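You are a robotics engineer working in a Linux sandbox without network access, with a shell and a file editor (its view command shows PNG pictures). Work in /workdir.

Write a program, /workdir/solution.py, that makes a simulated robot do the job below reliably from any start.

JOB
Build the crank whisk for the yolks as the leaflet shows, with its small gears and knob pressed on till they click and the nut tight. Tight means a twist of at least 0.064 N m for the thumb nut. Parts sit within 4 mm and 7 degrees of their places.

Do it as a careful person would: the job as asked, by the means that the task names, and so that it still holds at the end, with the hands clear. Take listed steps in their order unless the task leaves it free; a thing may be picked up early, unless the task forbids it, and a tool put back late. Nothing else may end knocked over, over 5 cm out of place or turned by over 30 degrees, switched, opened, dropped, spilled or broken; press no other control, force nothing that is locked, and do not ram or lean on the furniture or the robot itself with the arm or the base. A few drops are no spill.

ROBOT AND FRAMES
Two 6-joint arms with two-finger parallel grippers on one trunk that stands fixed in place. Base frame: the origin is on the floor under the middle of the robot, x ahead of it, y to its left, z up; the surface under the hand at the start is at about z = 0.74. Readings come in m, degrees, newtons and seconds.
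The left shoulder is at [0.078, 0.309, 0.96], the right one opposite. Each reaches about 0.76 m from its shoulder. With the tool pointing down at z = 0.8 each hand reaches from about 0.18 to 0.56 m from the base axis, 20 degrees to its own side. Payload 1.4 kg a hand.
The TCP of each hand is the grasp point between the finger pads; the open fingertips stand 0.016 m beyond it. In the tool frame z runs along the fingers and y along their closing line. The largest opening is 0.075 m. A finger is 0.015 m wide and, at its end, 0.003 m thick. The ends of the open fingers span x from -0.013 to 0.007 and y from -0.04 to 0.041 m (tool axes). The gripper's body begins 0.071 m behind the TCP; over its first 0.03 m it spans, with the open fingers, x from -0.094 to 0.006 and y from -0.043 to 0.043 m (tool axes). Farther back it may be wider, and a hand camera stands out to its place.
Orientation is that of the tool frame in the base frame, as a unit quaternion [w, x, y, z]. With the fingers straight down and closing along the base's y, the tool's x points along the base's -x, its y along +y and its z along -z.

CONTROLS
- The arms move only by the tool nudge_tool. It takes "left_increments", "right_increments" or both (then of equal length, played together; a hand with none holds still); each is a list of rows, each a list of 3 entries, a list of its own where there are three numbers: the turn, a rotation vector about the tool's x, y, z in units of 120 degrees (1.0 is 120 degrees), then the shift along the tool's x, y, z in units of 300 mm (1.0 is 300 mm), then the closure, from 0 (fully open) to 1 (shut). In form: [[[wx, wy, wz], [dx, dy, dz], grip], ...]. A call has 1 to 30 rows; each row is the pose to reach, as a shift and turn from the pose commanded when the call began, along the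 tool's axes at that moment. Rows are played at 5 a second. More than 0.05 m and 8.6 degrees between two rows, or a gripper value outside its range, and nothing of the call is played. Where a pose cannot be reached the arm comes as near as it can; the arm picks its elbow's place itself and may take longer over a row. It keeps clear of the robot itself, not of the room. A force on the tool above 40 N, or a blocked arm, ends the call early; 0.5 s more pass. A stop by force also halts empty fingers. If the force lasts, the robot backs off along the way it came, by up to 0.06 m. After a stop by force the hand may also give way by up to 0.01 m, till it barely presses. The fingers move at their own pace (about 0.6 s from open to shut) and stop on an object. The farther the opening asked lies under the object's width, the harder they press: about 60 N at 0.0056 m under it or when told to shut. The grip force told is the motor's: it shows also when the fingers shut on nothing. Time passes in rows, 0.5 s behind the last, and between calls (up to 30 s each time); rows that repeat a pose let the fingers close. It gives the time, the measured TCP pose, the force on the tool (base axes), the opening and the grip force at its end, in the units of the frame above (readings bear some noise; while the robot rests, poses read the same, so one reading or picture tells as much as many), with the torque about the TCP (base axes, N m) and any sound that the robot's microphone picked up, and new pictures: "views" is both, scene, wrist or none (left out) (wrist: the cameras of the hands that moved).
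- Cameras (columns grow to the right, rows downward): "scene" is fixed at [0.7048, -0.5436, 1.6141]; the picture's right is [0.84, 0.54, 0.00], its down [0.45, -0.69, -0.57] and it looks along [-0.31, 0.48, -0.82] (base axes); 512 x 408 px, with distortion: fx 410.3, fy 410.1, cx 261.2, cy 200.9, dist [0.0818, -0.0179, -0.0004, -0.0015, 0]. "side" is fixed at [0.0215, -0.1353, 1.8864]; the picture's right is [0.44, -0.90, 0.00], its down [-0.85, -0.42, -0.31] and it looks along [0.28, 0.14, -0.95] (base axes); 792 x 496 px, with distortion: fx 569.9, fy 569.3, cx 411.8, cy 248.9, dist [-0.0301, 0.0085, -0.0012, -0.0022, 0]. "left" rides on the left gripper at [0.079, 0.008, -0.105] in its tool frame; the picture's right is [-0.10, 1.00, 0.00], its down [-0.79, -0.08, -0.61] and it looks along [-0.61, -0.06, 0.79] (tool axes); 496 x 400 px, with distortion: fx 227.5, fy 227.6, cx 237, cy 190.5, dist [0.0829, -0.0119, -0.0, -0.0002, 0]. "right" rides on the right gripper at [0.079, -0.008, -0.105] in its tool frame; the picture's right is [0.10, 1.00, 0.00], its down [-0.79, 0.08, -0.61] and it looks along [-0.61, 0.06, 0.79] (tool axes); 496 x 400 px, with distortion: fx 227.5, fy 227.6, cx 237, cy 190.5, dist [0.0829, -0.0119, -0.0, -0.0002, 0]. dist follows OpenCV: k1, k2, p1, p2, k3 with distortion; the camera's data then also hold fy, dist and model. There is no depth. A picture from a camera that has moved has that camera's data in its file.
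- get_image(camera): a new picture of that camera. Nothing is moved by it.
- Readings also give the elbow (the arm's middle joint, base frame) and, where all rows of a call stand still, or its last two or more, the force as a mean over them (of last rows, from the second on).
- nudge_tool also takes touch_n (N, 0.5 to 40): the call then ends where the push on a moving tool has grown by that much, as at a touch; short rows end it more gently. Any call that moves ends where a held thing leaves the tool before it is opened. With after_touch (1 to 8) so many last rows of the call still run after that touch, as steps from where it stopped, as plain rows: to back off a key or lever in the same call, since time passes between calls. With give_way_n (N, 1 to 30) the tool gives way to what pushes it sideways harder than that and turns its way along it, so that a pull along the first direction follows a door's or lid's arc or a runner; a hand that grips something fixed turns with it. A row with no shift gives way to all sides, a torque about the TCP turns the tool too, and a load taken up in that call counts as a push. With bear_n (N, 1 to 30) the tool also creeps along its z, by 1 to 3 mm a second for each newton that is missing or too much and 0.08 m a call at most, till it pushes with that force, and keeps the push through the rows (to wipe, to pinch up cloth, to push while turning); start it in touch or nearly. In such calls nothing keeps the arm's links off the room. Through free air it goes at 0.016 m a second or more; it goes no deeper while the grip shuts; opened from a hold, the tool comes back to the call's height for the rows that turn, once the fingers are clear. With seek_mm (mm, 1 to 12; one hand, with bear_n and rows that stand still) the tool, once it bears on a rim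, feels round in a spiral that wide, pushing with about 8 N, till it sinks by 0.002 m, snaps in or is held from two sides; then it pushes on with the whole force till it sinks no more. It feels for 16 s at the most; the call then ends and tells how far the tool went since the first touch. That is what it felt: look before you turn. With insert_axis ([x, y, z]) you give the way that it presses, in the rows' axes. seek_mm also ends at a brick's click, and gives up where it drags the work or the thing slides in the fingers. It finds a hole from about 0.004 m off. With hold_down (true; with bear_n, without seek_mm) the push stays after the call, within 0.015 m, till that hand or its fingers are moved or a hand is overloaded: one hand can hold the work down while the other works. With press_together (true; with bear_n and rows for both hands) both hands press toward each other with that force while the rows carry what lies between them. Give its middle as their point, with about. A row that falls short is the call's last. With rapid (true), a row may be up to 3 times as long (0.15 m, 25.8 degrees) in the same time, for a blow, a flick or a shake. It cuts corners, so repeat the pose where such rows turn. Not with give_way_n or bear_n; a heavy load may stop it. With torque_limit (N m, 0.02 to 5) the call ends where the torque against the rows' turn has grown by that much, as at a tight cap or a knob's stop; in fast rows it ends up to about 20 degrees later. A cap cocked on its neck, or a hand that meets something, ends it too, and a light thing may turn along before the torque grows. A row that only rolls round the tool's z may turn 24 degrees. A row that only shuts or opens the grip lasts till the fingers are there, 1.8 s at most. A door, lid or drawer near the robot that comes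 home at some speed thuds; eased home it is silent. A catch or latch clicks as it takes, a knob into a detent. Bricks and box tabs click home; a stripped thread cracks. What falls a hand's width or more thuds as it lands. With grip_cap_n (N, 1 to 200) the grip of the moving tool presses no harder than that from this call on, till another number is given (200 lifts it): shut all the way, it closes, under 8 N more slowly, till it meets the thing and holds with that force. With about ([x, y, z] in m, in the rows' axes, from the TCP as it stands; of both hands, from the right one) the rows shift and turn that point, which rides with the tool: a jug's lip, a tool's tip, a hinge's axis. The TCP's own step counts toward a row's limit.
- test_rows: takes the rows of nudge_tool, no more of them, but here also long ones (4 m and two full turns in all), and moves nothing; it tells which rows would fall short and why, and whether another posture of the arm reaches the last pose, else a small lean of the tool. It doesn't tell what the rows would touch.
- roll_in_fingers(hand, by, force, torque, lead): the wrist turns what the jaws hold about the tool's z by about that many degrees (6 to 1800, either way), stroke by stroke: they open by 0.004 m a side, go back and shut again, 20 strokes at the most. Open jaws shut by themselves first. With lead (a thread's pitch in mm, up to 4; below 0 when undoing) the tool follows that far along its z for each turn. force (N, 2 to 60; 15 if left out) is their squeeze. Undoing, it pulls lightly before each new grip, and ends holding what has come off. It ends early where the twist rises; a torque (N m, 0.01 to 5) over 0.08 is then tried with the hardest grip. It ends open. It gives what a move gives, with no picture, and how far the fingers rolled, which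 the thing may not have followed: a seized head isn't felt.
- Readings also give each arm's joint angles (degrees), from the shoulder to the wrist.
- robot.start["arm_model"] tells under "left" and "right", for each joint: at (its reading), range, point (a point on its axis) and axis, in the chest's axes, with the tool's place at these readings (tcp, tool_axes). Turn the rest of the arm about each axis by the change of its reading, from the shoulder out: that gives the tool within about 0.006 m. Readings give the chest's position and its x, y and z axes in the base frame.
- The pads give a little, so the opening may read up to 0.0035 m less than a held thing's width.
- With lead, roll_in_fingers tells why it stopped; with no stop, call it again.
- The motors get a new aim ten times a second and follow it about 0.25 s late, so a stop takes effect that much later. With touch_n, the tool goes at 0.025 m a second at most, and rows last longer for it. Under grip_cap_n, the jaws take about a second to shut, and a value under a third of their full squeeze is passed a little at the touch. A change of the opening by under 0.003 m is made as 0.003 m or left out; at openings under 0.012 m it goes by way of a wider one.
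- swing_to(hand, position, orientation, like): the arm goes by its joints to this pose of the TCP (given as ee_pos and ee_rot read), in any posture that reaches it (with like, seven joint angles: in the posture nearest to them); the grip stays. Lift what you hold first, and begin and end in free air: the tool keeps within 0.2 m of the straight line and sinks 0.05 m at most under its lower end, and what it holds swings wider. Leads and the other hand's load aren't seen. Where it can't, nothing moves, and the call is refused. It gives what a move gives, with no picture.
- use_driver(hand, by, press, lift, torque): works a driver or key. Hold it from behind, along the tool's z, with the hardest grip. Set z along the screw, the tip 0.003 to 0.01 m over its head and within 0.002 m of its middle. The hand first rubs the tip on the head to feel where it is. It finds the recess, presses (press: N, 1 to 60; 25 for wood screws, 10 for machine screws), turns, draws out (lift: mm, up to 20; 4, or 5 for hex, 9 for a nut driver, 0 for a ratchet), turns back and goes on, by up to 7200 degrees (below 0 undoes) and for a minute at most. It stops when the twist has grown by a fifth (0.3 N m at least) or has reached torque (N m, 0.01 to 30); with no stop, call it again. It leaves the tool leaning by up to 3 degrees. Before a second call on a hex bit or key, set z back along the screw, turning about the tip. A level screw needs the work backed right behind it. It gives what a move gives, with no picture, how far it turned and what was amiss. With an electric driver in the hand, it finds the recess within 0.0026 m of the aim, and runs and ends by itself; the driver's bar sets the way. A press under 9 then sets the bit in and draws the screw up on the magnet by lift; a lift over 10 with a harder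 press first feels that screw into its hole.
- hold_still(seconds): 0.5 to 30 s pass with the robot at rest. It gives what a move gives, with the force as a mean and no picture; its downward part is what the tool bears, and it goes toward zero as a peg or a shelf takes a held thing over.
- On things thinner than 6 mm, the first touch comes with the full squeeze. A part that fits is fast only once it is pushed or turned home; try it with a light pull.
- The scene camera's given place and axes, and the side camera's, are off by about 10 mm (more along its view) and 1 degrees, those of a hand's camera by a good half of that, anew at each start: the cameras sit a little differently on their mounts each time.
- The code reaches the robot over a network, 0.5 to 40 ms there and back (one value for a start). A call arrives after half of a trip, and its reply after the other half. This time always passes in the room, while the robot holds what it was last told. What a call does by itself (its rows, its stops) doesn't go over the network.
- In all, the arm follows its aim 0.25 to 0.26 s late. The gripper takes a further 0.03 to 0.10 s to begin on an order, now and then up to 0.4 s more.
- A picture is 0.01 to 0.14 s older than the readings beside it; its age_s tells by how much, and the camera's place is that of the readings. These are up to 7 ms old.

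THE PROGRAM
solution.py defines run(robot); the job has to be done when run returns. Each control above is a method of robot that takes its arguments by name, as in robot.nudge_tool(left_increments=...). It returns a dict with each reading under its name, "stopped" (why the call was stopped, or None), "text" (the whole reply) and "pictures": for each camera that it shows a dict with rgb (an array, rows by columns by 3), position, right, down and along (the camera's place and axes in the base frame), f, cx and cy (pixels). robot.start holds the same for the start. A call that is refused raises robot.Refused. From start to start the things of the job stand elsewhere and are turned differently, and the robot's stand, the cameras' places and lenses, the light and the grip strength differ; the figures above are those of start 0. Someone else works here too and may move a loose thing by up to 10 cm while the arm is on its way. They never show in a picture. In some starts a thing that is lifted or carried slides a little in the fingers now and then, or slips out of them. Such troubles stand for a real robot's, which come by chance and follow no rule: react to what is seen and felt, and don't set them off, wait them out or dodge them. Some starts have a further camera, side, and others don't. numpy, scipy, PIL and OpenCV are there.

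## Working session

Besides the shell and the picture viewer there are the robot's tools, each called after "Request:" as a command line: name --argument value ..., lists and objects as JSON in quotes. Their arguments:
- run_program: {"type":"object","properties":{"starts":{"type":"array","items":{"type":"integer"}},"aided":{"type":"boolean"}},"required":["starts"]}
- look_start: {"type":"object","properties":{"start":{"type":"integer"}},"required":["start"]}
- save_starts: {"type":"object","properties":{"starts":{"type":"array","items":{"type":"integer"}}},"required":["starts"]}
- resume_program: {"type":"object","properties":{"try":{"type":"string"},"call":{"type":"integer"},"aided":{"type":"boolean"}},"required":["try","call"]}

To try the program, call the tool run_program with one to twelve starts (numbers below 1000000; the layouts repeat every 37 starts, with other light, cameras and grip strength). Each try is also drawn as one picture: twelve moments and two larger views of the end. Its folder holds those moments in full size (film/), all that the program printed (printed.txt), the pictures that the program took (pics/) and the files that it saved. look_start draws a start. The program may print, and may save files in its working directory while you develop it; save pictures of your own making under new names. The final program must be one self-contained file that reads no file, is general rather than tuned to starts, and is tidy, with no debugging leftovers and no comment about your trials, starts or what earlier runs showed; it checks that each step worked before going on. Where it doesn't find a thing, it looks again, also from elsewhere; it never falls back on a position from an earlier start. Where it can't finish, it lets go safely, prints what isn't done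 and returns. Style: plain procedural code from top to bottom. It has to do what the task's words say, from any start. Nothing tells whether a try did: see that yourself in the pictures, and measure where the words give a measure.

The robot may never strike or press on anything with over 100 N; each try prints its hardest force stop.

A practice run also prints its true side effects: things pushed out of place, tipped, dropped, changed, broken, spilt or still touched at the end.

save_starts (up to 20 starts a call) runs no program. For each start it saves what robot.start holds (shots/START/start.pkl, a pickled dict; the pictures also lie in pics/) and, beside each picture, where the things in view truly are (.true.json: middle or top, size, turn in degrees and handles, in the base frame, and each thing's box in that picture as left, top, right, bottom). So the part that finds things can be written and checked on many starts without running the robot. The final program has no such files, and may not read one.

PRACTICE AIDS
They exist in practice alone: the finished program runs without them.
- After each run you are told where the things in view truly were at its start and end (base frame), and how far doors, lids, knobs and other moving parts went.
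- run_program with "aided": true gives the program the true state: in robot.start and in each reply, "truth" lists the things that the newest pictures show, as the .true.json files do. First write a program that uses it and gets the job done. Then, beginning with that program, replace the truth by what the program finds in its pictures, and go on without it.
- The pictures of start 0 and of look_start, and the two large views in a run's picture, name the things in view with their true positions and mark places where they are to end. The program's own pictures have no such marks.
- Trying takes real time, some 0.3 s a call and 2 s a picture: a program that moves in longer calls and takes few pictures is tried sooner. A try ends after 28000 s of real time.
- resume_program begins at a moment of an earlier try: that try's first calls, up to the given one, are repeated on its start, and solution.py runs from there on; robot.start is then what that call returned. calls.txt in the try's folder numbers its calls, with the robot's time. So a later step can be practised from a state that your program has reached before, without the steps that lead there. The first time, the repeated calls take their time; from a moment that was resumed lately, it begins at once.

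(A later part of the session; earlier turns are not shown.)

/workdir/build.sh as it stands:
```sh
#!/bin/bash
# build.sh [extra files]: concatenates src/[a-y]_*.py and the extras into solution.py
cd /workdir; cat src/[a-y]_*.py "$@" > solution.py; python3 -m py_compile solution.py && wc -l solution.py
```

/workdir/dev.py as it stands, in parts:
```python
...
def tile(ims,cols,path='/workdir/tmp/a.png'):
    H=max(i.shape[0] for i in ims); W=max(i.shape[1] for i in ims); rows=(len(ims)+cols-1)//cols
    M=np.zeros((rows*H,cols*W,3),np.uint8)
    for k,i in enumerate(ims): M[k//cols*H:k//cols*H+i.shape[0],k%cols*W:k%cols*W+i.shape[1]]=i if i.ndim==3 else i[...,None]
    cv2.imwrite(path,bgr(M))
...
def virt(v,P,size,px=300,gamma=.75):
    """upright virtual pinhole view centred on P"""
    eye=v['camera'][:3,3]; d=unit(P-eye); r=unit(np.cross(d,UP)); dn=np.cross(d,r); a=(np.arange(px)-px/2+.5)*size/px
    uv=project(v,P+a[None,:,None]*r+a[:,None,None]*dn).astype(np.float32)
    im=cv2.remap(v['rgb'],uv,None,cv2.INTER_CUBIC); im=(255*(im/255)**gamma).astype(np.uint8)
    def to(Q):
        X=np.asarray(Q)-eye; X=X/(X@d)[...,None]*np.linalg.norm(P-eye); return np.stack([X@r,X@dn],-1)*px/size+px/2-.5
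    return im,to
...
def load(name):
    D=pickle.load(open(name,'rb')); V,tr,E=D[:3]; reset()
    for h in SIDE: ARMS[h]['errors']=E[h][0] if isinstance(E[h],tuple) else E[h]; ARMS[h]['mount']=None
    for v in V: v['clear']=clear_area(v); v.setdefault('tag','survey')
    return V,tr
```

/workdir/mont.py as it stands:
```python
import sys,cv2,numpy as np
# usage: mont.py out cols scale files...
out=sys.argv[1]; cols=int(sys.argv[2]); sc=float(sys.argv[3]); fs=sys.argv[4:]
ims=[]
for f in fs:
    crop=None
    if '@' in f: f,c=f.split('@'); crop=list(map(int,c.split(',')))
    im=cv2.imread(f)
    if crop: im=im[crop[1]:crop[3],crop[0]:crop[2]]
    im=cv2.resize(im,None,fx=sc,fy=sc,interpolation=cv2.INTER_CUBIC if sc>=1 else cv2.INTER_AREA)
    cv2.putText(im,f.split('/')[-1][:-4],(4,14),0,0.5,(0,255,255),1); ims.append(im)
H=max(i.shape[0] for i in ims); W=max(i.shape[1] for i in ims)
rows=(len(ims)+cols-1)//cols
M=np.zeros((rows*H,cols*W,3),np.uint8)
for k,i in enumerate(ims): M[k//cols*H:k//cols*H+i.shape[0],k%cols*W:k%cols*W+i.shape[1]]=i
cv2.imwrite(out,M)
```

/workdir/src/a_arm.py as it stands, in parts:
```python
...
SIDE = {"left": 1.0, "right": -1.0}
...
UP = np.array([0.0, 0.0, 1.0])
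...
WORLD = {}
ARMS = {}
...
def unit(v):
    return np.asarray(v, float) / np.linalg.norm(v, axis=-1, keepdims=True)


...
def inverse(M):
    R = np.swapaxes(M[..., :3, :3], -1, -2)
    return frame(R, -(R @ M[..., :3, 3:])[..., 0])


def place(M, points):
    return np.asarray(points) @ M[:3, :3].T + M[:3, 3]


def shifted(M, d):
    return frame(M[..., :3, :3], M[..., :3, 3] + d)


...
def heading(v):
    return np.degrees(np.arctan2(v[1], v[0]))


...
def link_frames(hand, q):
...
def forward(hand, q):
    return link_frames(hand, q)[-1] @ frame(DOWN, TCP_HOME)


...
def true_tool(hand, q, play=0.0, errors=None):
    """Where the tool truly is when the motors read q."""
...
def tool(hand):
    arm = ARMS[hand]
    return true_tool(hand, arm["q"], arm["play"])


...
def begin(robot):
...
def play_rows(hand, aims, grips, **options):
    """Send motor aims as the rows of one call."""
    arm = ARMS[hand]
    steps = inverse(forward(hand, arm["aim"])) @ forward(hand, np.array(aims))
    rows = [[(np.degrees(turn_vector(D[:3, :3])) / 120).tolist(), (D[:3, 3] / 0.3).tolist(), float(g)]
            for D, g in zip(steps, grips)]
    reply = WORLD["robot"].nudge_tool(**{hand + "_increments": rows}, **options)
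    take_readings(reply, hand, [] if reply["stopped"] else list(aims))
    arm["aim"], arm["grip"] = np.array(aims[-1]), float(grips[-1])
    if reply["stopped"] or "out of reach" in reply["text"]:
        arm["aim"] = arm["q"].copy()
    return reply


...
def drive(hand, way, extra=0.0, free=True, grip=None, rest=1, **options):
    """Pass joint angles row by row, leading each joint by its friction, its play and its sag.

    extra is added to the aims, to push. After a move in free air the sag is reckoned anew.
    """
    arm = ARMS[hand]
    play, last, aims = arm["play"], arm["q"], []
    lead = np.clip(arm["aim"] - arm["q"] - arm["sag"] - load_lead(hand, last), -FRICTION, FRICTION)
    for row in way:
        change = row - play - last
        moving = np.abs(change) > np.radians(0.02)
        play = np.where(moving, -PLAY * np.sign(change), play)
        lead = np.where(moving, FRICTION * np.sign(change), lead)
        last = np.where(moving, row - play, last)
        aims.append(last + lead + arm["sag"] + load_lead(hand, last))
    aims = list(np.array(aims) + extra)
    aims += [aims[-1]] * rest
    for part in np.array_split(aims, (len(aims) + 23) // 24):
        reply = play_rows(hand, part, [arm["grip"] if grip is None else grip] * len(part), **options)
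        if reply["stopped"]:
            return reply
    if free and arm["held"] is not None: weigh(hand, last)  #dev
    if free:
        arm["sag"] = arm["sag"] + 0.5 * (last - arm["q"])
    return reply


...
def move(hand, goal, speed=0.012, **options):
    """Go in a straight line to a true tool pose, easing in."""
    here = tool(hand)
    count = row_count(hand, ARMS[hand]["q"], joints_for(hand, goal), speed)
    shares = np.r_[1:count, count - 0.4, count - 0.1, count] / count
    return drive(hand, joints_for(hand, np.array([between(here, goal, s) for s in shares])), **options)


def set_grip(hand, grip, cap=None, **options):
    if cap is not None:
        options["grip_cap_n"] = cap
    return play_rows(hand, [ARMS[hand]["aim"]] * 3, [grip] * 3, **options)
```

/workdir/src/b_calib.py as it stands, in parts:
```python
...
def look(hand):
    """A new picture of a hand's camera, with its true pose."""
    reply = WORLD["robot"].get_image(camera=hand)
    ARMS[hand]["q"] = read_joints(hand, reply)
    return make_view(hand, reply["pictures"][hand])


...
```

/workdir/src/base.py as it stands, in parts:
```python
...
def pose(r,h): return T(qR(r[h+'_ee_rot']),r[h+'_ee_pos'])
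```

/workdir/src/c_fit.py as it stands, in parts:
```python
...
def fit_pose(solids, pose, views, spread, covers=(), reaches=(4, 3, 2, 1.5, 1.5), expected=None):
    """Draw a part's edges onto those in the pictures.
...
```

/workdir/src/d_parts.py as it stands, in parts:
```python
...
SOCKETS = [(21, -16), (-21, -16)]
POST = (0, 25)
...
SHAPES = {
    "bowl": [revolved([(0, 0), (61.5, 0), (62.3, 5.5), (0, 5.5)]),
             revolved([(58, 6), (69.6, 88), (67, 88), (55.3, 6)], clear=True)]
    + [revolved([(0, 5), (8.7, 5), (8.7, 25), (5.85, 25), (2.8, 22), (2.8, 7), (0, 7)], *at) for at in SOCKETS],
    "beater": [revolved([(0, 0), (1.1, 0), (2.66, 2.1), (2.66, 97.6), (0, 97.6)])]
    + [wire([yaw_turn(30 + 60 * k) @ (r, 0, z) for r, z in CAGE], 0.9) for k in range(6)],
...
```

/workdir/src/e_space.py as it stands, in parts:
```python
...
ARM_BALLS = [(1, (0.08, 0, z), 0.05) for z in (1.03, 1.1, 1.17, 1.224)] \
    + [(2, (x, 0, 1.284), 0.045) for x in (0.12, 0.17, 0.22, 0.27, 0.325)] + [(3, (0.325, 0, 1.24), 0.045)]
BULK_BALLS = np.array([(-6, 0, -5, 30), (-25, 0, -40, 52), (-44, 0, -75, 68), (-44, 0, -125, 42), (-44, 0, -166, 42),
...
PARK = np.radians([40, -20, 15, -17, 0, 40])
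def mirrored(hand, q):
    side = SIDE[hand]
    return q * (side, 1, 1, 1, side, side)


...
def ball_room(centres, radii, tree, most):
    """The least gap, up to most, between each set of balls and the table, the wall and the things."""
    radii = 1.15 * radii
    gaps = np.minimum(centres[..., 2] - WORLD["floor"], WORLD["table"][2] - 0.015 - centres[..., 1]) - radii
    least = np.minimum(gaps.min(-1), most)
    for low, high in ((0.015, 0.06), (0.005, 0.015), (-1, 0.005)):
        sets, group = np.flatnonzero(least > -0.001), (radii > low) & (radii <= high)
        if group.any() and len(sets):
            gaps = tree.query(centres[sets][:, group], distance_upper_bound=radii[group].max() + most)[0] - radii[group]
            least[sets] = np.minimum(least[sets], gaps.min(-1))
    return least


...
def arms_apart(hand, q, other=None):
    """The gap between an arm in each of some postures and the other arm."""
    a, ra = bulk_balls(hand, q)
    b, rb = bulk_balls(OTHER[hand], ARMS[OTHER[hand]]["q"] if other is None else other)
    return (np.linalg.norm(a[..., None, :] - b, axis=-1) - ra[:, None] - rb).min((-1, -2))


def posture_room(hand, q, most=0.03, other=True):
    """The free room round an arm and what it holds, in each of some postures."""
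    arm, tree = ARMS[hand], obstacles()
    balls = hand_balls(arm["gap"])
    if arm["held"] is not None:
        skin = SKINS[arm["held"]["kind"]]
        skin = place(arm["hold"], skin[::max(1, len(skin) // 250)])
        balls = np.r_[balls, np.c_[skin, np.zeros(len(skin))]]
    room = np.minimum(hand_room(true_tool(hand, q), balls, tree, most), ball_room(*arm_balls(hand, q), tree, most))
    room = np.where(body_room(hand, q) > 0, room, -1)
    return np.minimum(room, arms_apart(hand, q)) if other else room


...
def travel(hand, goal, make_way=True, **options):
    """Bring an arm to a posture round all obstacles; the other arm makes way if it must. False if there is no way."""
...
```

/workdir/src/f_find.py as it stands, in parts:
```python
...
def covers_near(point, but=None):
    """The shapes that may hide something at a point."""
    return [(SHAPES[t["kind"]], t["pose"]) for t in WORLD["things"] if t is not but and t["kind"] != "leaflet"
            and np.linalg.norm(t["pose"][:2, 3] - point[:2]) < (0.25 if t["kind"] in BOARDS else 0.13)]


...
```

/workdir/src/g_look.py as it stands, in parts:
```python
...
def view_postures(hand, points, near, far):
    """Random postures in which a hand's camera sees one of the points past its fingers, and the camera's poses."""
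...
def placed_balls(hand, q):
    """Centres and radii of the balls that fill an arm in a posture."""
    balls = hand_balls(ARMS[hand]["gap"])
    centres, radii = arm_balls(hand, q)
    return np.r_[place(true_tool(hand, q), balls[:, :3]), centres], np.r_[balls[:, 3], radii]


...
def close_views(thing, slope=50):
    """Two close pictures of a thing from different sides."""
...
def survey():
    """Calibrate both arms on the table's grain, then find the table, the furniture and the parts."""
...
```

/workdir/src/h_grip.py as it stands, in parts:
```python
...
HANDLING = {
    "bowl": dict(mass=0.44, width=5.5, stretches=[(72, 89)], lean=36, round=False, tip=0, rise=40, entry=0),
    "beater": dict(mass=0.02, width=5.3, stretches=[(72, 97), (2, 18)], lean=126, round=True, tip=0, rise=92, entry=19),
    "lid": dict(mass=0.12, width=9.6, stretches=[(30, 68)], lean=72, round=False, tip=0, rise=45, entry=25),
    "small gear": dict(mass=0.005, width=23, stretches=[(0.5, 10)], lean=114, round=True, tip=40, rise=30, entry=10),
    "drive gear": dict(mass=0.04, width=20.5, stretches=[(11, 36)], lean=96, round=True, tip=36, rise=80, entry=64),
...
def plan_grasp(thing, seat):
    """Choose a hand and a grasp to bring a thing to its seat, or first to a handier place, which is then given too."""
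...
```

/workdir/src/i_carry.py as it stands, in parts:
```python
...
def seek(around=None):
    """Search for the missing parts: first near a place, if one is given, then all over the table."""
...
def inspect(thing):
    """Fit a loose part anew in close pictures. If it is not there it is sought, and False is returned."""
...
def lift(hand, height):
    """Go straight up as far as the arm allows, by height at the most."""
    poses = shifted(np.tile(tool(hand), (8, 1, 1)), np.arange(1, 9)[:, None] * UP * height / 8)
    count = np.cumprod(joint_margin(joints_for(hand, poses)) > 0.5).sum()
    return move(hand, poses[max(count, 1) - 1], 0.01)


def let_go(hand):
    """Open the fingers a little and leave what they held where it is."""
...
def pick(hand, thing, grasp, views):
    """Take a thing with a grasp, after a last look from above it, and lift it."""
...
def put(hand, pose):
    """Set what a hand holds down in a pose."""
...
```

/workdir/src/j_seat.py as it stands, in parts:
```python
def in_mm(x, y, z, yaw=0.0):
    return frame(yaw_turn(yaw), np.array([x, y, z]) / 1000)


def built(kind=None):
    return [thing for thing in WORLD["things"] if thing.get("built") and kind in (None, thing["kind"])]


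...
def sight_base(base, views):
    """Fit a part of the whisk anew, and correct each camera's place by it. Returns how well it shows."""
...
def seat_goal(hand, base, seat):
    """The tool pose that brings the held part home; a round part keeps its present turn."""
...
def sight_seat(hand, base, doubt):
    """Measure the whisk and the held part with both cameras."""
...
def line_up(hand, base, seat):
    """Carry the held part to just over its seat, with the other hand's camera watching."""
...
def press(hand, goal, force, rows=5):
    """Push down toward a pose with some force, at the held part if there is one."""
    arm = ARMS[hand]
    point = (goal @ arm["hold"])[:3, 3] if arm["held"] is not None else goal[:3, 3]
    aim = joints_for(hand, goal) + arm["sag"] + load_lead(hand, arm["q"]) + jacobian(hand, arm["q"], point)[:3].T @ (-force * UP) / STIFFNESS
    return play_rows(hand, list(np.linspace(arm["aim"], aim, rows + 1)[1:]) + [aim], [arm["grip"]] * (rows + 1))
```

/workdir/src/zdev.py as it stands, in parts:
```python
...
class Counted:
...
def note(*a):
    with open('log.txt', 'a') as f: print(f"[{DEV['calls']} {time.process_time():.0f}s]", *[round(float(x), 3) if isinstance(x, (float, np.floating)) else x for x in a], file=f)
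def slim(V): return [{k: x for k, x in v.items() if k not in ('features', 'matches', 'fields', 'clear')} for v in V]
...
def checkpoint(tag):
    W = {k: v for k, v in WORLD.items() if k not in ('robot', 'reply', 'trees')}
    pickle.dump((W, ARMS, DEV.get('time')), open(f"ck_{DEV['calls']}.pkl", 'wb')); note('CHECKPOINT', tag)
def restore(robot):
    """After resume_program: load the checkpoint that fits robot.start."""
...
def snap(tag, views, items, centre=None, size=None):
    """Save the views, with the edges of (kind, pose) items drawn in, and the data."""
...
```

View /workdir/tmp/a.png

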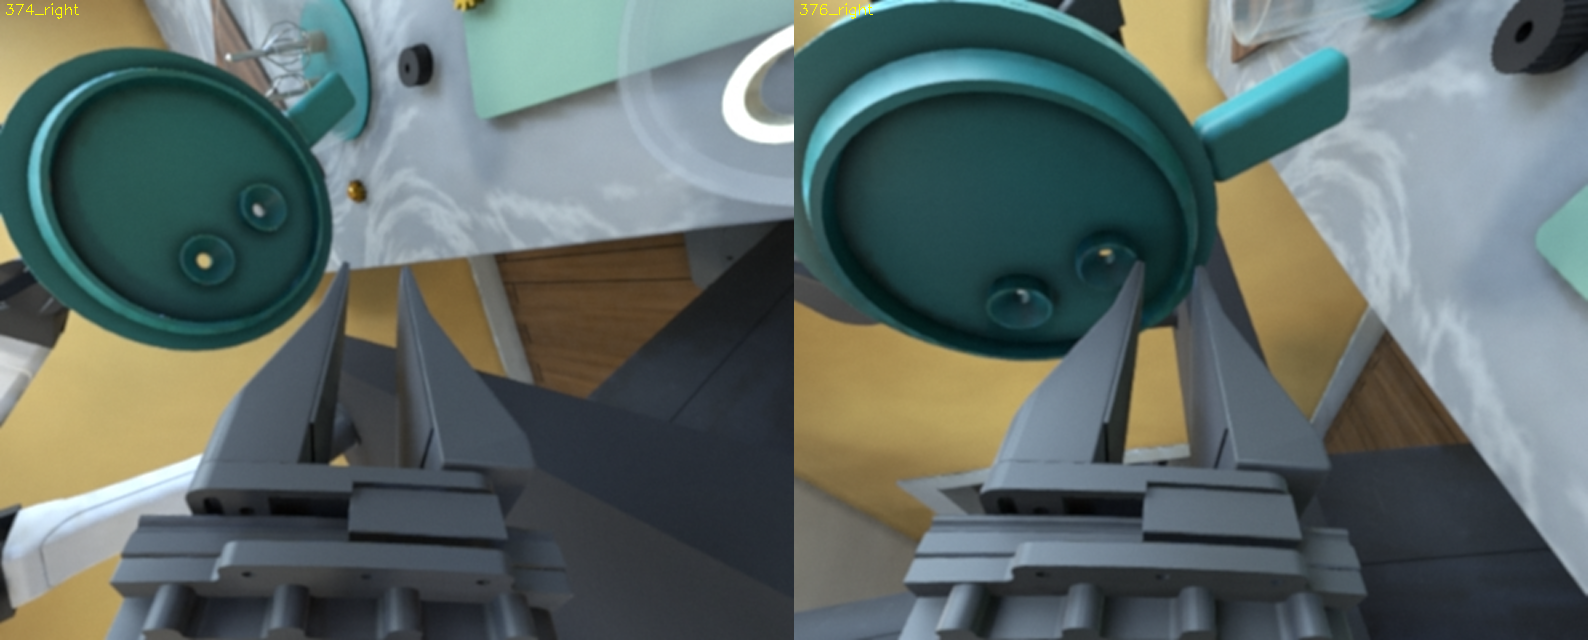

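```bash
cd /workdir && sed -i 's/"lid": dict(mass=0.12/"lid": dict(mass=0.16/' src/h_grip.py
cat > src/exp8.py <<'E'

STEPS = [("beater", "bowl", in_mm(*at, 7)) for at in SOCKETS] + [("lid", "bowl", in_mm(0, 0, 79))] \
    + [("small gear", "lid", in_mm(*at, 15)) for at in SOCKETS] \
    + [("drive gear", "lid", in_mm(*POST, 15)), ("cover", "lid", in_mm(0, 0, 15)), ("crank", "lid", in_mm(*POST, 51.5, -63)),
       ("nut", "lid", in_mm(*POST, 67.3)), ("knob", "crank", in_mm(58.1, 0, 3.3))]
def fetch(kind, base, seat):
    for _ in range(5):
        thing = [t for t in WORLD['things'] if t['kind'] == kind and not t.get('built')][0]
        views = inspect(thing)
        if not views: continue
        hand, grasp, release = plan_grasp(thing, base['pose'] @ seat)
        pick(hand, thing, grasp, views)
        if release is None: return hand, thing
        put(hand, release); thing['shifts'] = thing.get('shifts', 0) + 1
def off(hand, goal): return (1000 * (tool(hand) - goal)[:3, 3]).round(1)
def rel(thing, base, seat):
    M = inverse(base['pose'] @ seat) @ thing['pose']; note('rel', thing['kind'], M[:3, 3] * 1000, M[:2, 2] * 57.3, heading(M[:2, 0]))
def steps():
    for kind, on, seat in STEPS[len(built()) - 1:]:
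        base = built(on)[0]; hand = [h for h in SIDE if ARMS[h]['held']]
        hand, thing = (hand[0], ARMS[hand[0]]['held']) if hand else fetch(kind, base, seat)
        line_up(hand, base, seat); checkpoint('over')
        goal = seat_goal(hand, base, seat); lags = []
        for h in np.arange(HANDLING[kind]['entry'], -5, -4):
            move(hand, shifted(goal, UP * h / 1000), .002, free=False); lags.append((h, *off(hand, goal)))
            if off(hand, goal)[2] > h + 7: break
        note('down', *lags)
        sight_seat(hand, base, 1); rel(thing, base, seat)
        if kind == 'nut': checkpoint('nut on'); return
        if kind in ('small gear', 'knob'):
            checkpoint('on')
            for F in (5, 10, 15, 20, 25, 30):
                r = press(hand, goal, F, 3); note('press', F, off(hand, goal), ARMS[hand]['force'])
                if 'click' in r['text'] or r['stopped']: break
            press(hand, goal, 0); sight_seat(hand, base, 1); rel(thing, base, seat)
        let_go(hand); lift(hand, .04); thing['built'] = True
        V = close_views(thing, 35); sight_base(base, V); thing['pose'] = fit_pose(SHAPES[kind], thing['pose'], V, [2, 2, 3, 2, 2, 10], covers_near(thing['pose'][:3, 3], thing))
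        rel(thing, base, seat); snap('check', V, [(kind, thing['pose']), (on, base['pose'])]); checkpoint(kind)
def run(robot):
    robot = Counted(robot); begin(robot)
    if not restore(robot): survey(); seek(); checkpoint('survey')
    try: steps()
    except Exception: note(traceback.format_exc())
E
./build.sh src/zdev.py src/exp8.py
```

```text
2074 solution.py
```

Request:
resume_program --try "014_start1" --call 304 --aided true

```text
start 1: the program ran to its end; ended at 709 s after 73 calls; force stops 0; side effects: whisk pinion is still touched; picture: runs/016_start1/film.png
truly, at the start (base frame, m): beating bowl middle [0.448, 0.18, 0.784], turned -90.0 degrees; wire beater middle [0.385, 0.33, 0.763], turned -52.0 degrees; wire beater middle [0.498, 0.318, 0.755], turned 114.0 degrees; gear lid middle [0.464, 0.582, 0.789], turned -121.0 degrees; drive gear middle [0.583, -0.228, 0.776], turned -87.0 degrees; gear cover middle [0.328, -0.139, 0.767], turned 59.0 degrees; crank arm middle [0.596, 0.23, 0.75], turned 154.0 degrees; small gear middle [0.419, 0.002, 0.758], turned 6.0 degrees; small gear middle [0.347, 0.231, 0.748], turned 96.0 degrees; thumb nut middle [0.407, 0.073, 0.747], turned -14.0 degrees; crank knob middle [0.557, -0.032, 0.762], turned 161.0 degrees; beater board middle [0.482, 0.467, 0.753], turned -71.0 degrees; gear board middle [0.478, -0.132, 0.745], turned -100.0 degrees
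truly, at the end (base frame, m): beating bowl middle [0.459, 0.193, 0.784], turned 127.0 degrees; wire beater middle [0.484, 0.186, 0.796], turned 107.0 degrees; wire beater middle [0.459, 0.219, 0.796], turned 128.0 degrees; gear lid middle [0.475, 0.171, 0.857], turned 127.0 degrees; drive gear middle [0.583, -0.228, 0.776], turned -87.0 degrees; gear cover middle [0.328, -0.139, 0.767], turned 59.0 degrees; crank arm middle [0.596, 0.23, 0.75], turned 154.0 degrees; small gear middle [0.459, 0.22, 0.872], turned 37.0 degrees; small gear middle [0.347, 0.231, 0.748], turned 96.0 degrees; thumb nut middle [0.407, 0.073, 0.747], turned -14.0 degrees; crank knob middle [0.555, -0.037, 0.762], turned -134.0 degrees; beater board middle [0.482, 0.467, 0.753], turned -71.0 degrees; whisk leaflet middle [0.79, 0.154, 0.873], turned -94.0 degrees; gear board middle [0.478, -0.132, 0.745], turned -100.0 degrees
```

```bash
cd /workdir && W=300 ./L '016*' | grep -v '^ '; cd runs/016_start1; python3 ../../mont.py ../../tmp/a.png 1 1 $(ls *seat*.jpg *check.jpg | sort | tail -4)
```

```text
== 016_start1
[304 0s] restored (0.006858891362879298, '/workdir/runs/014_start1/ck_304.pkl')
[309 1s] inspect lid [0.78] trust 1.418 moved [-0.56 -0.62 -0.48] tilt 0.319
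[309 6s] plan lid left direct 2.005 cost 2.005 lean 18 take 0.469 own 1.054 
[312 6s] hover lid 1.25 [-0.03 0.08 -0.03]
[317 6s] gripped lid gap 9.0 54.9 off [0.51 -0.16 1.17]
[323 6s] base bowl 0.641 [0.36 -0.44 0.67 -0.07 -0.19 -0.58] [[-0.1, 0.1, -0.1], [0.5, -0.0, 0.3]]
[323 6s] hold lid 1.146 [0.65 -0.51 -0.04 0.44 0.53 1.5 ]
[331 7s] base bowl 0.726 [0.44 -0.69 0.6 0.06 -0.21 0.43] [[-0.1, -0.2, -0.2], [0.3, 0.1, 0.2]]
[331 7s] hold lid 1.131 [-0.02 0.22 -0.27 -0.27 -0.03 0.01]
[331 7s] miss [0.65 -1.3 0.63 -0.23 -0.16 0.38]
[337 7s] base bowl 0.712 [-0.04 -0.18 0.4 0.06 -0.08 -0. ] [[-0.1, -0.0, 0.0], [0.3, 0.1, 0.2]]
[337 7s] hold lid 1.1 [-0.07 -0.21 -0.15 0.01 -0.14 0.08]
[337 7s] miss [1.47 -0.9 1.67 -0.17 -0.27 0.06]
[340 8s] base bowl 0.696 [0.04 -0.02 0.36 0.12 -0.11 0.05] [[-0.1, -0.0, 0.1], [0.3, 0.2, 0.1]]
[340 8s] hold lid 1.115 [0.14 -0.15 0.19 0.05 -0.05 -0.1 ]
[340 8s] miss [0.15 -0.03 0.24 0.12 -0.2 0.07]
[341 8s] CHECKPOINT over
[349 8s] down (25, 0.3, 0.1, 24.7) (21, -0.0, -0.1, 21.7) (17, 0.3, -0.3, 17.3) (13, 0.5, -0.0, 13.5) (9, 0.2, -0.3, 9.2) (5, -0.1, -0.1, 4.8) (1, 0.4, -0.3, 1.5) (-3, 0.2, 0.2, -1.6)
[351 8s] base bowl 0.944 [-0.14 -0.69 0.48 -0.17 0.09 -0.88] [[-0.2, -0.1, 0.1], [0.2, -0.3, 0.6]]
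[351 8s] hold lid 1.257 [0.13 0.62 0.36 -0.31 -0.15 -0.62]
[351 8s] rel lid [0.64 -1.33 -2.76] [-0.14 0.51] 1.467
[357 9s] base bowl 1.326 [-0.34 1.88 0.26 0.09 0.01 0.16] [[-0.3, -0.1, 0.4], [-0.1, 0.3, -0.3]]
[357 9s] rel lid [-1.32 -0.96 -3.37] [0.03 0.33] 1.617
[357 9s] CHECKPOINT lid
[361 10s] inspect small gear [0.53, 0.53] trust 2.114 moved [-0.42 -0.48 -0.03] tilt 0.04
[361 11s] plan small gear left direct 3.794 cost 3.794 lean 0 take 1.005 own 1.755 
[366 12s] hover small gear 2.195 [0.35 0.26 -0.1 ]
[372 12s] gripped small gear gap 21.4 54.9 off [0.13 -0.58 -1.09]
[376 12s] > nudge_tool right hand out of reach, approached as far as the arm can: row 8 (row 8: the arm would meet the other arm; short by 0.03 m and 5.0 degrees) | right joints allow a turn about the tool's z of: [160.0, -70.0] | the right forearm leant on something, up to 6 N
[377 12s] Traceback (most recent call last):
Refused: row 1 steps farther than a row can; nothing moved
```

View /workdir/tmp/a.png

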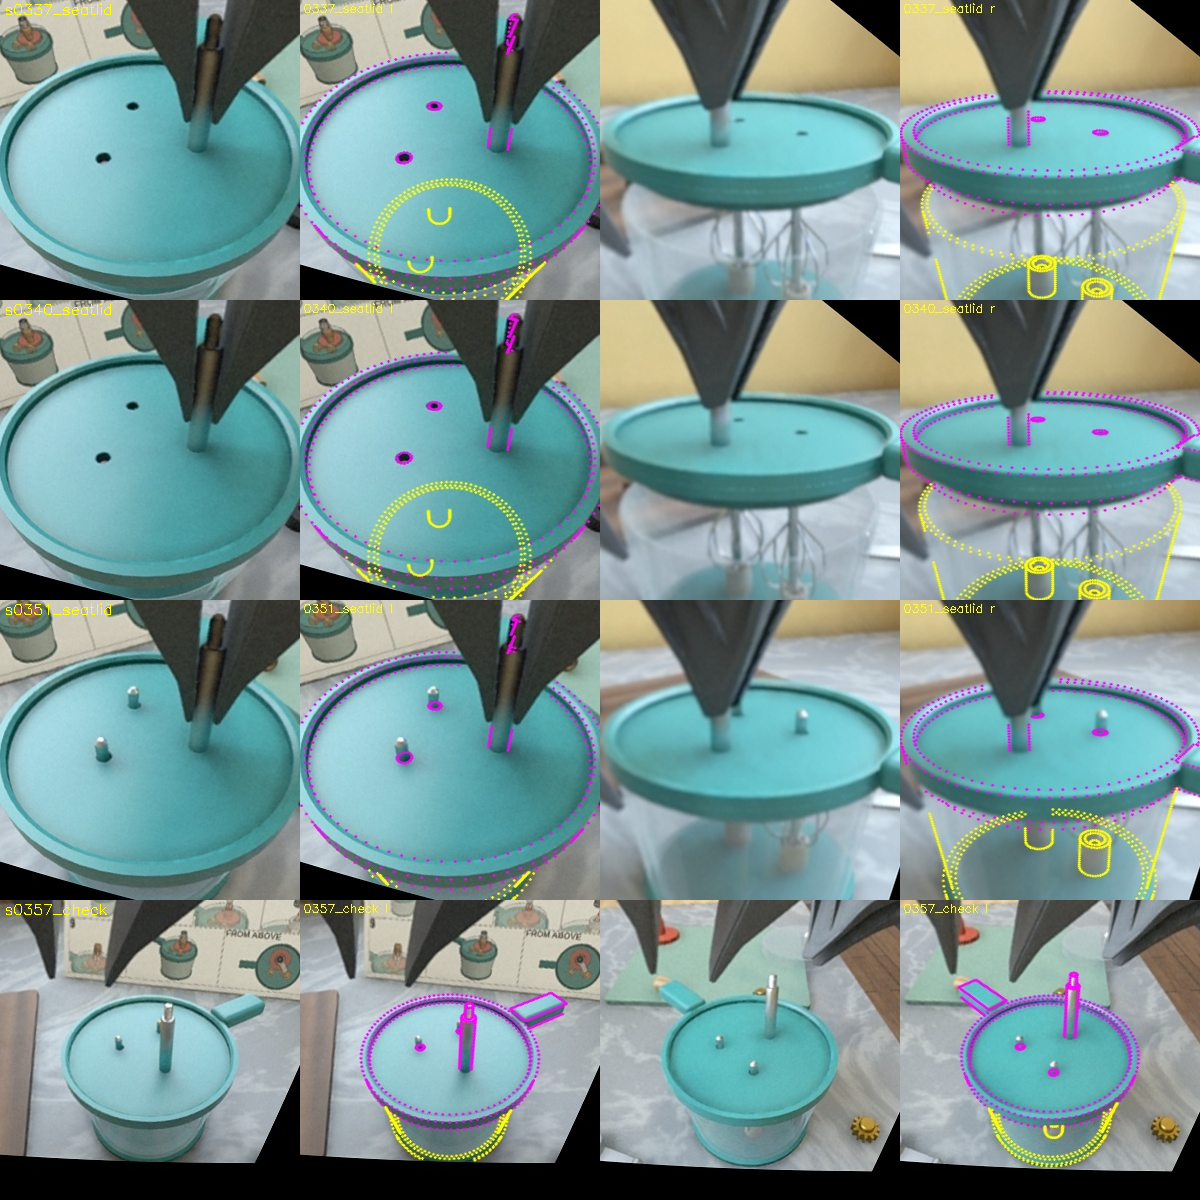

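```bash
cd /workdir/runs/016_start1; ls film; tail -6 calls.txt; grep -A12 Traceback log.txt | grep -v '\^\|~~' | head -20; python3 ../../mont.py ../../tmp/a.png 3 1 $(ls film/* | tail -6)
```

```text
00_577s.png
01_577s.png
02_609s.png
03_609s.png
04_609s.png
05_641s.png
06_641s.png
07_679s.png
08_679s.png
09_679s.png
10_709s.png
11_709s.png
371 693.2 s nudge_tool
372 694.5 s nudge_tool
373 696.7 s nudge_tool
374 701.8 s nudge_tool
375 706.8 s nudge_tool
376 708.9 s nudge_tool
[377 12s] Traceback (most recent call last):
  File "solution.py", line 2073, in run
    try: steps()
  File "solution.py", line 2053, in steps
    line_up(hand, base, seat); checkpoint('over')
  File "solution.py", line 1946, in line_up
    peer([OTHER[hand]], points, 0.14 + 0.45 * np.ptp(SKINS[kind], axis=0).max(), 30, near @ camera_mount(hand), thing, beside)
  File "solution.py", line 1431, in peer
    if travel(hand, q, make_way=not len(beside), rest=2):
```

View /workdir/tmp/a.png

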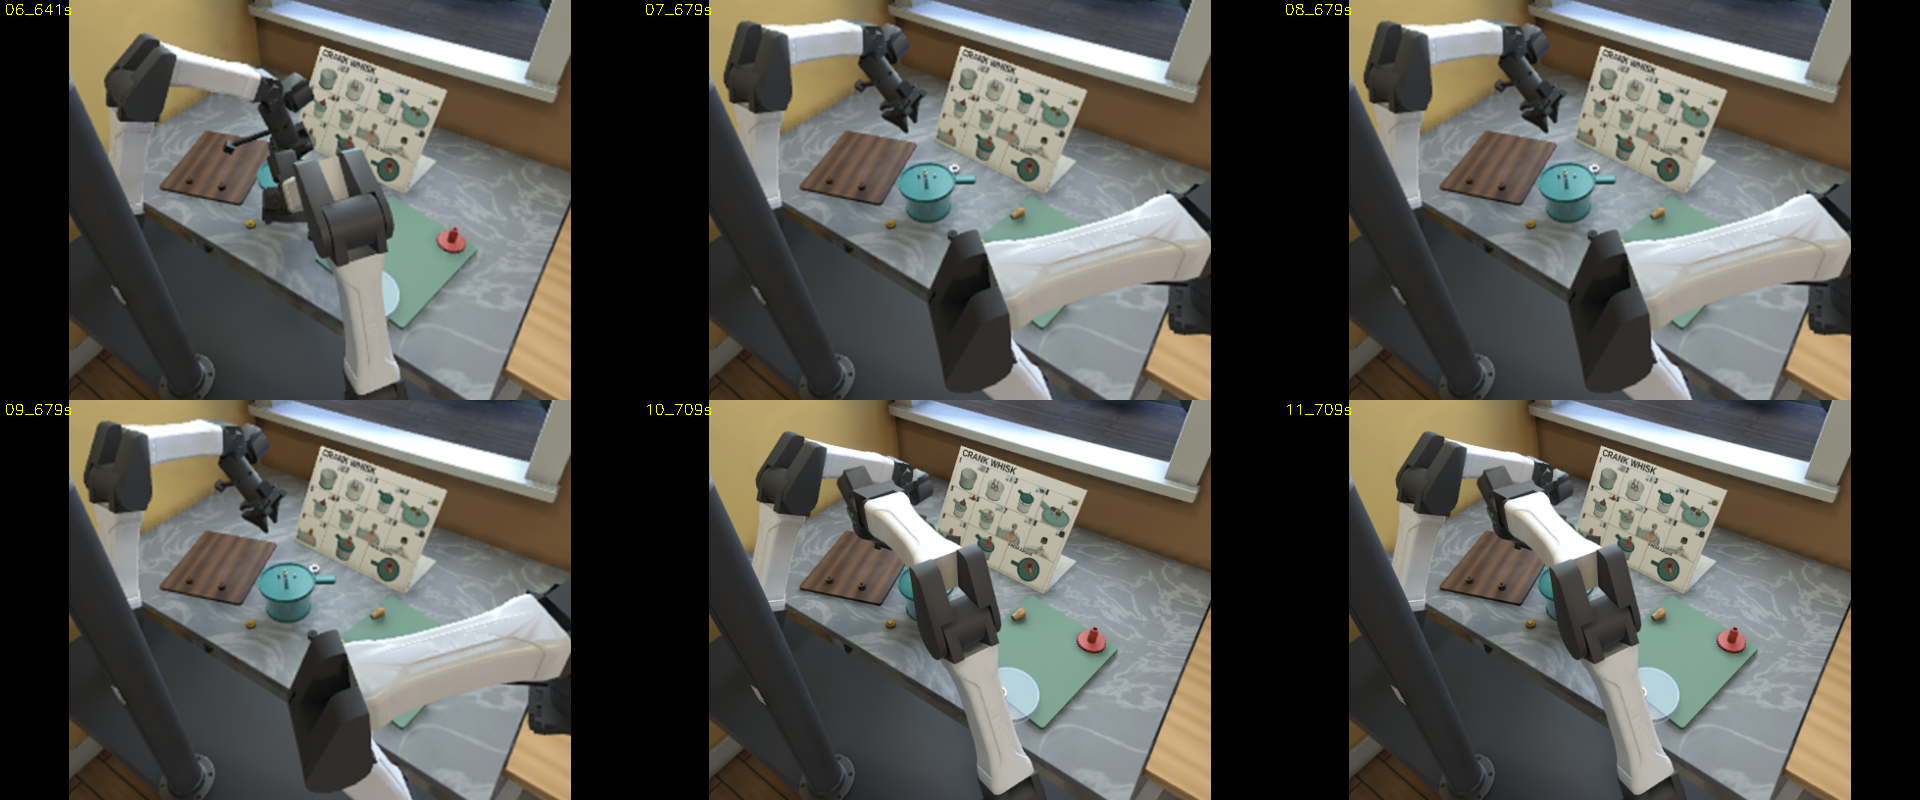

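```bash
cd /workdir && cat > src/exp9.py <<'E'

def run(robot):
    robot = Counted(robot); begin(robot); restore(robot)
    travel('right', mirrored('right', PARK)); data = []
    for qL in (np.radians([-40, 10, 10, -30, 0, 0]), np.radians([-40, 10, 20, -100, 0, 90])):
        travel('left', qL); set_grip('left', 0.0)
        P = place(link_frames('left', qL)[3], (0.325, 0, 1.2)); rnd = WORLD['random']
        for want in ((0, -1, 0), (1, -.4, 0), (-1, -.6, -.2), (0, -.5, 1)):
            qq, C = view_postures('right', np.tile(P, (40000, 1)), .26, .33)
            m = unit(C[:, :3, 3] - P) @ unit(want) * (arms_apart('right', qq) > .07)
            for k in np.argsort(-m)[:60]:
                if posture_room('right', qq[k:k + 1])[0] > .025 and travel('right', qq[k], False, rest=2, grip=1.0): break
            data.append((slim([look('right')])[0], ARMS['left']['q'].copy()))
        travel('right', mirrored('right', PARK))
    pickle.dump((data, ARMS), open('arm.pkl', 'wb'))
E
python3 - <<'E'
s=open('/workdir/src/e_space.py').read()
s=s.replace('''    return np.minimum(room, arms_apart(hand, q)) if other else room''','''    return np.minimum(room, arms_apart(hand, q) - 0.03) if other else room''')
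open('/workdir/src/e_space.py','w').write(s)
E
./build.sh src/zdev.py src/exp9.py
```

```text
2046 solution.py
```

Request:
resume_program --try "012_start1" --call 103 --aided true

```text
start 1: the program ran to its end; ended at 269 s after 28 calls; force stops 0; side effects: none; picture: runs/017_start1/film.png
truly, at the start (base frame, m): beating bowl middle [0.448, 0.18, 0.784], turned -90.0 degrees; wire beater middle [0.385, 0.33, 0.763], turned -52.0 degrees; wire beater middle [0.498, 0.318, 0.755], turned 114.0 degrees; gear lid middle [0.464, 0.582, 0.789], turned -121.0 degrees; drive gear middle [0.583, -0.228, 0.776], turned -87.0 degrees; gear cover middle [0.328, -0.139, 0.767], turned 59.0 degrees; crank arm middle [0.596, 0.23, 0.75], turned 154.0 degrees; small gear middle [0.419, 0.002, 0.758], turned 6.0 degrees; small gear middle [0.347, 0.231, 0.748], turned 96.0 degrees; thumb nut middle [0.407, 0.073, 0.747], turned -14.0 degrees; crank knob middle [0.557, -0.032, 0.762], turned 161.0 degrees; beater board middle [0.482, 0.467, 0.753], turned -71.0 degrees; gear board middle [0.478, -0.132, 0.745], turned -100.0 degrees
truly, at the end (base frame, m): beating bowl middle [0.448, 0.18, 0.784], turned -90.0 degrees; wire beater middle [0.385, 0.33, 0.763], turned -52.0 degrees; wire beater middle [0.498, 0.318, 0.755], turned 114.0 degrees; gear lid middle [0.464, 0.582, 0.789], turned -121.0 degrees; drive gear middle [0.583, -0.228, 0.776], turned -87.0 degrees; gear cover middle [0.328, -0.139, 0.767], turned 59.0 degrees; crank arm middle [0.596, 0.23, 0.75], turned 154.0 degrees; small gear middle [0.419, 0.002, 0.758], turned 6.0 degrees; small gear middle [0.347, 0.231, 0.748], turned 96.0 degrees; thumb nut middle [0.407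, 0.073, 0.747], turned -14.0 degrees; crank knob middle [0.557, -0.032, 0.762], turned 161.0 degrees; gear board middle [0.478, -0.132, 0.745], turned -100.0 degrees
```

```bash
cd /workdir && cat > t.py <<'E'
from dev import *
data,A=pickle.load(open('runs/017_start1/arm.pkl','rb')); ARMS.update(A); ims=[]
for v,q in data:
    P=place(link_frames('left',q)[3],(0.325,0,1.2)); im,to=virt(v,P,.46,440,.6)
    c,r=placed_balls('left',q); eye=v['camera'][:3,3]
    for C,R in zip(c,r):
        if R>.009: cv2.circle(im,tuple(int(x) for x in to(C)),int(R*440/.46*np.linalg.norm(P-eye)/((C-eye)@unit(P-eye))),(255,0,255),1)
    ims.append(im)
tile(ims,4)
E
python3 t.py
```

```text
(no output)
```

View /workdir/tmp/a.png

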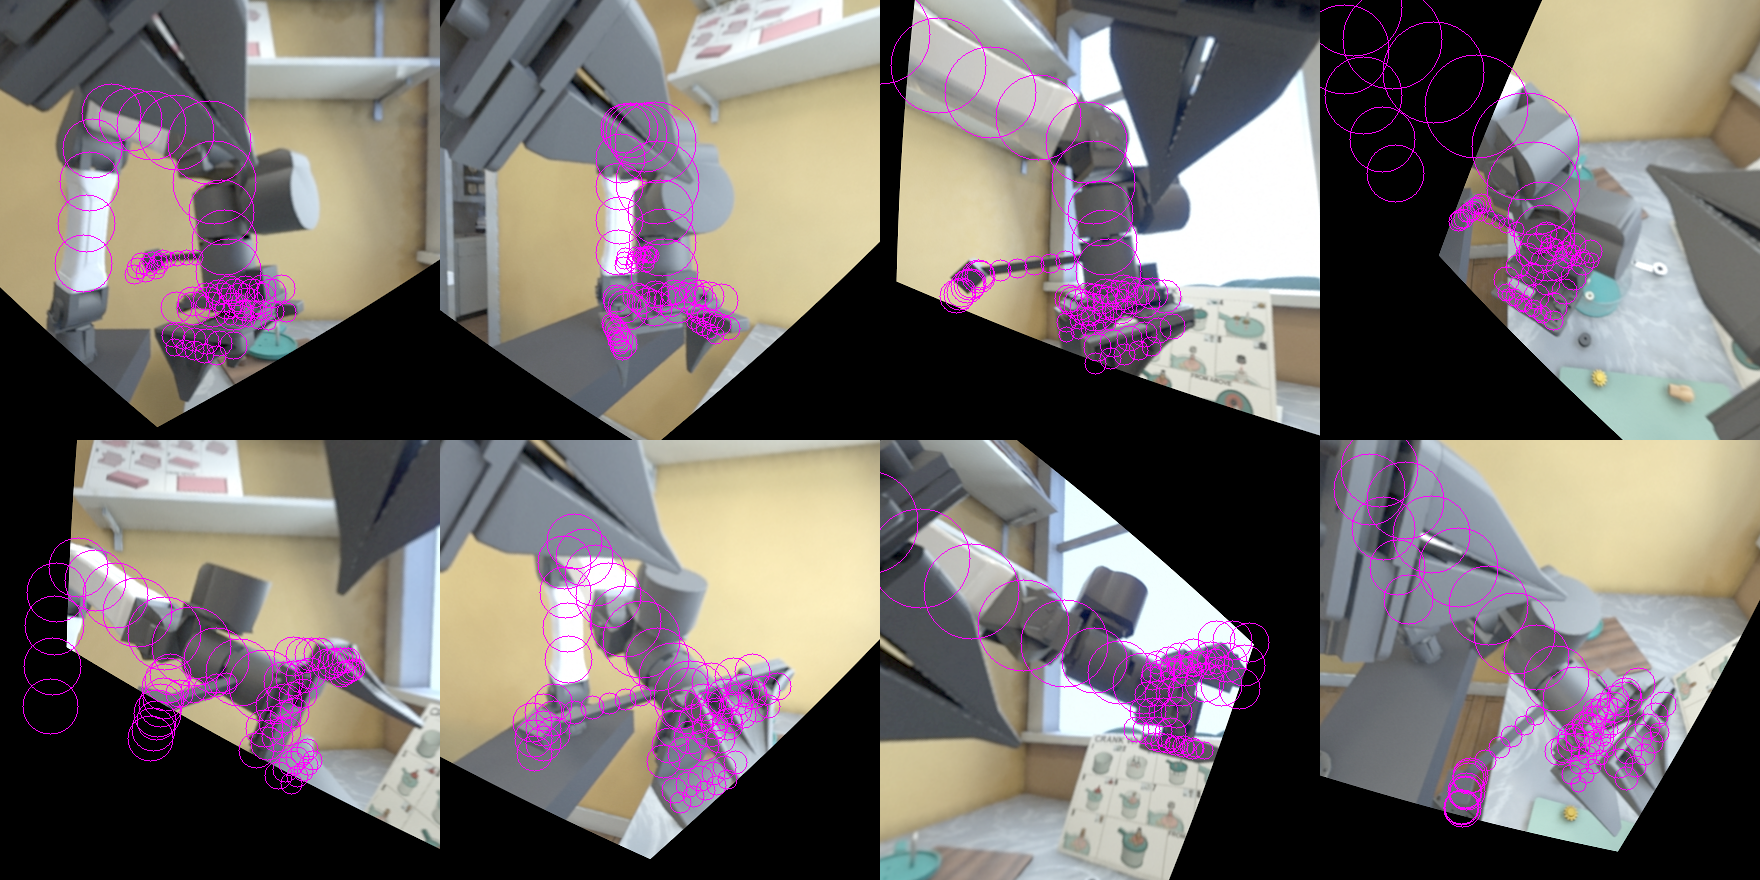

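```bash
cd /workdir && cat > t.py <<'E'
from dev import *
data,A=pickle.load(open('runs/017_start1/arm.pkl','rb')); ARMS.update(A)
W,_,_=pickle.load(open('runs/012_start1/ck_103.pkl','rb')); print(W['table'])
def ray(k,x,y):
    v,q=data[k]; P=place(link_frames('left',q)[3],(0.325,0,1.2)); eye=v['camera'][:3,3]; d=unit(P-eye); r=unit(np.cross(d,UP)); dn=np.cross(d,r)
    x-=440*(k%4); y-=440*(k//4); return eye,unit(P+((x-220)*r+(y-220)*dn)*.46/440-eye)
def tri(R):
    A=sum(np.eye(3)-np.outer(d,d) for e,d in R); p=np.linalg.solve(A,sum((np.eye(3)-np.outer(d,d))@e for e,d in R)); return p,[round(1000*np.linalg.norm(np.cross(p-e,d))) for e,d in R]
R=[]
for k,x,y in [(0,305,190),(4,238,575),(5,678,583),(6,1120,580),(1,703,190)]:
    e,d=ray(k,x,y); q=data[k][1]; M=inverse(true_tool('left',q)@inverse(forward('left',q))@link_frames('left',q)[3]); R.append((place(M,e),M[:3,:3]@d))
print('motor',tri(R)[0]*1000,tri(R)[1])
print('bracket foot',tri([ray(0,378,125),ray(1,797,150)]))
print('poster corner',tri([ray(0,268,55),ray(1,822,50),ray(4,238,498)]))
print('left bracket foot',[ (e+d*(W['table'][2]-e[1])/d[1]) for e,d in [ray(1,712,135),ray(4,118,545),ray(0,378,125),ray(1,797,150)]])
for k,x,y in [(0,250,58),(0,430,58),(1,655,70),(1,870,85),(4,70,487),(4,300,503),(4,72,503),(0,430,95)]:
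    e,d=ray(k,x,y); print(k,[(e+d*(W['table'][2]-dep-e[1])/d[1]).round(2).tolist() for dep in (0,.15,.25)])
print([data[k][0]['camera'][:3,3] for k in (0,1,4)])
E
python3 t.py; python3 - <<'E'
import pickle,glob
for f in sorted(glob.glob('/workdir/runs/01[012]*/ck_*.pkl'))[:20]:
    print(f,pickle.load(open(f,'rb'))[0]['table'])
E
```

```text
(np.float64(0.2540000000000001), np.float64(-0.4359999999999997), np.float64(0.7840000000000003))
motor [ 416.59    0.06 1214.88] [1, 3, 7, 7, 3]
bracket foot (array([0.45, 0.03, 1.17]), [18, 18])
poster corner (array([0.44, 0.48, 1.47]), [19, 33, 15])
left bracket foot [array([0.08, 0.78, 1.39]), array([0.09, 0.78, 1.46]), array([0.87, 0.78, 1.42]), array([0.36, 0.78, 1.31])]
0 [[0.43, 0.78, 1.65], [0.41, 0.63, 1.57], [0.4, 0.53, 1.51]]
0 [[1.05, 0.78, 1.65], [0.94, 0.63, 1.57], [0.86, 0.53, 1.52]]
1 [[-0.17, 0.78, 1.69], [-0.06, 0.63, 1.6], [0.0, 0.53, 1.54]]
1 [[0.54, 0.78, 1.46], [0.53, 0.63, 1.4], [0.52, 0.53, 1.37]]
4 [[-0.06, 0.78, 1.64], [-0.0, 0.63, 1.57], [0.03, 0.53, 1.52]]
4 [[0.71, 0.78, 1.62], [0.65, 0.63, 1.55], [0.62, 0.53, 1.51]]
4 [[-0.05, 0.78, 1.59], [0.0, 0.63, 1.52], [0.04, 0.53, 1.48]]
0 [[1.05, 0.78, 1.52], [0.94, 0.63, 1.46], [0.86, 0.53, 1.42]]
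[array([ 0.31, -0.22,  1.11]), array([ 0.47, -0.15,  1.12]), array([ 0.32, -0.26,  1.14])]
/workdir/runs/010_start15/ck_101.pkl (np.float64(0.29800000000000015), np.float64(-0.3859999999999997), np.float64(0.8260000000000014))
/workdir/runs/010_start3/ck_100.pkl (np.float64(0.3500000000000002), np.float64(-0.75), np.float64(0.7300000000000013))
/workdir/runs/011_start1/ck_100.pkl (np.float64(0.2520000000000001), np.float64(-0.4379999999999997), np.float64(0.7820000000000003))
/workdir/runs/011_start23/ck_102.pkl (np.float64(0.1920000000000001), np.float64(-0.48799999999999977), np.float64(0.7320000000000002))
/workdir/runs/012_start1/ck_103.pkl (np.float64(0.2540000000000001), np.float64(-0.4359999999999997), np.float64(0.7840000000000003))
/workdir/runs/012_start23/ck_100.pkl (np.float64(0.19000000000000009), np.float64(-0.48399999999999976), np.float64(0.7360000000000002))
/workdir/runs/012_start23/ck_124.pkl (np.float64(0.19000000000000009), np.float64(-0.48399999999999976), np.float64(0.7360000000000002))
```

```bash
cd /workdir && python3 - <<'E'
import gzip,pickle,glob
for f in sorted(glob.glob('runs/016_start1/*.pgz')):
    tr=pickle.load(gzip.open(f))[4]; print(f[-24:],[(t['centre'],t.get('turn_deg',t.get('turn'))) for t in tr if 'knob' in t['name']])
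E
python3 - <<'E'
s=open('/workdir/src/e_space.py').read()
s=s.replace('''+ [(2, (x, 0, 1.284), 0.045) for x in (0.12, 0.17, 0.22, 0.27, 0.325)] + [(3, (0.325, 0, 1.24), 0.045)]''','''+ [(2, (x, 0, 1.284), 0.045) for x in (0.08, 0.125, 0.175, 0.225, 0.275, 0.325)] \\
    + [(3, (0.33, 0, 1.24), 0.048), (3, (0.389, 0, 1.214), 0.048)]''')
s=s.replace('arms_apart(hand, q) - 0.03)','arms_apart(hand, q) - 0.005)')
s=s.replace('''    """The least gap, up to most, between each set of balls and the table, the wall and the things."""
    radii = 1.15 * radii
    gaps = np.minimum(centres[..., 2] - WORLD["floor"], WORLD["table"][2] - 0.015 - centres[..., 1]) - radii
''','''    """The least gap, up to most, between each set of balls and the table, the wall, its shelf and the things."""
    radii, z, wall = 1.15 * radii, centres[..., 2], WORLD["table"][2] - 0.015 - centres[..., 1]
    gaps = np.min([z - WORLD["floor"], wall, 1.32 + 0.6 * wall - z], 0) - radii
''')
open('/workdir/src/e_space.py','w').write(s)
s=open('/workdir/src/a_arm.py').read()
s=s.replace('''        if reply["stopped"]:
            return reply
    if free and''','''        if reply["stopped"] or "out of reach" in reply["text"]:
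            return reply
    if free and''')
open('/workdir/src/a_arm.py','w').write(s)
E
```

```text
rt1/s0309_inspectlid.pgz [([0.557, -0.032, 0.762], None)]
tart1/s0312_hoverlid.pgz [([0.557, -0.032, 0.762], None)]
start1/s0323_seatlid.pgz [([0.557, -0.032, 0.762], None)]
start1/s0331_seatlid.pgz [([0.557, -0.032, 0.762], None)]
start1/s0337_seatlid.pgz [([0.557, -0.032, 0.762], None)]
start1/s0340_seatlid.pgz [([0.557, -0.032, 0.762], None)]
start1/s0351_seatlid.pgz [([0.557, -0.032, 0.762], None)]
6_start1/s0357_check.pgz [([0.557, -0.032, 0.762], None)]
361_inspectsmallgear.pgz [([0.557, -0.032, 0.762], None)]
s0366_hoversmallgear.pgz [([0.557, -0.032, 0.762], None)]
```

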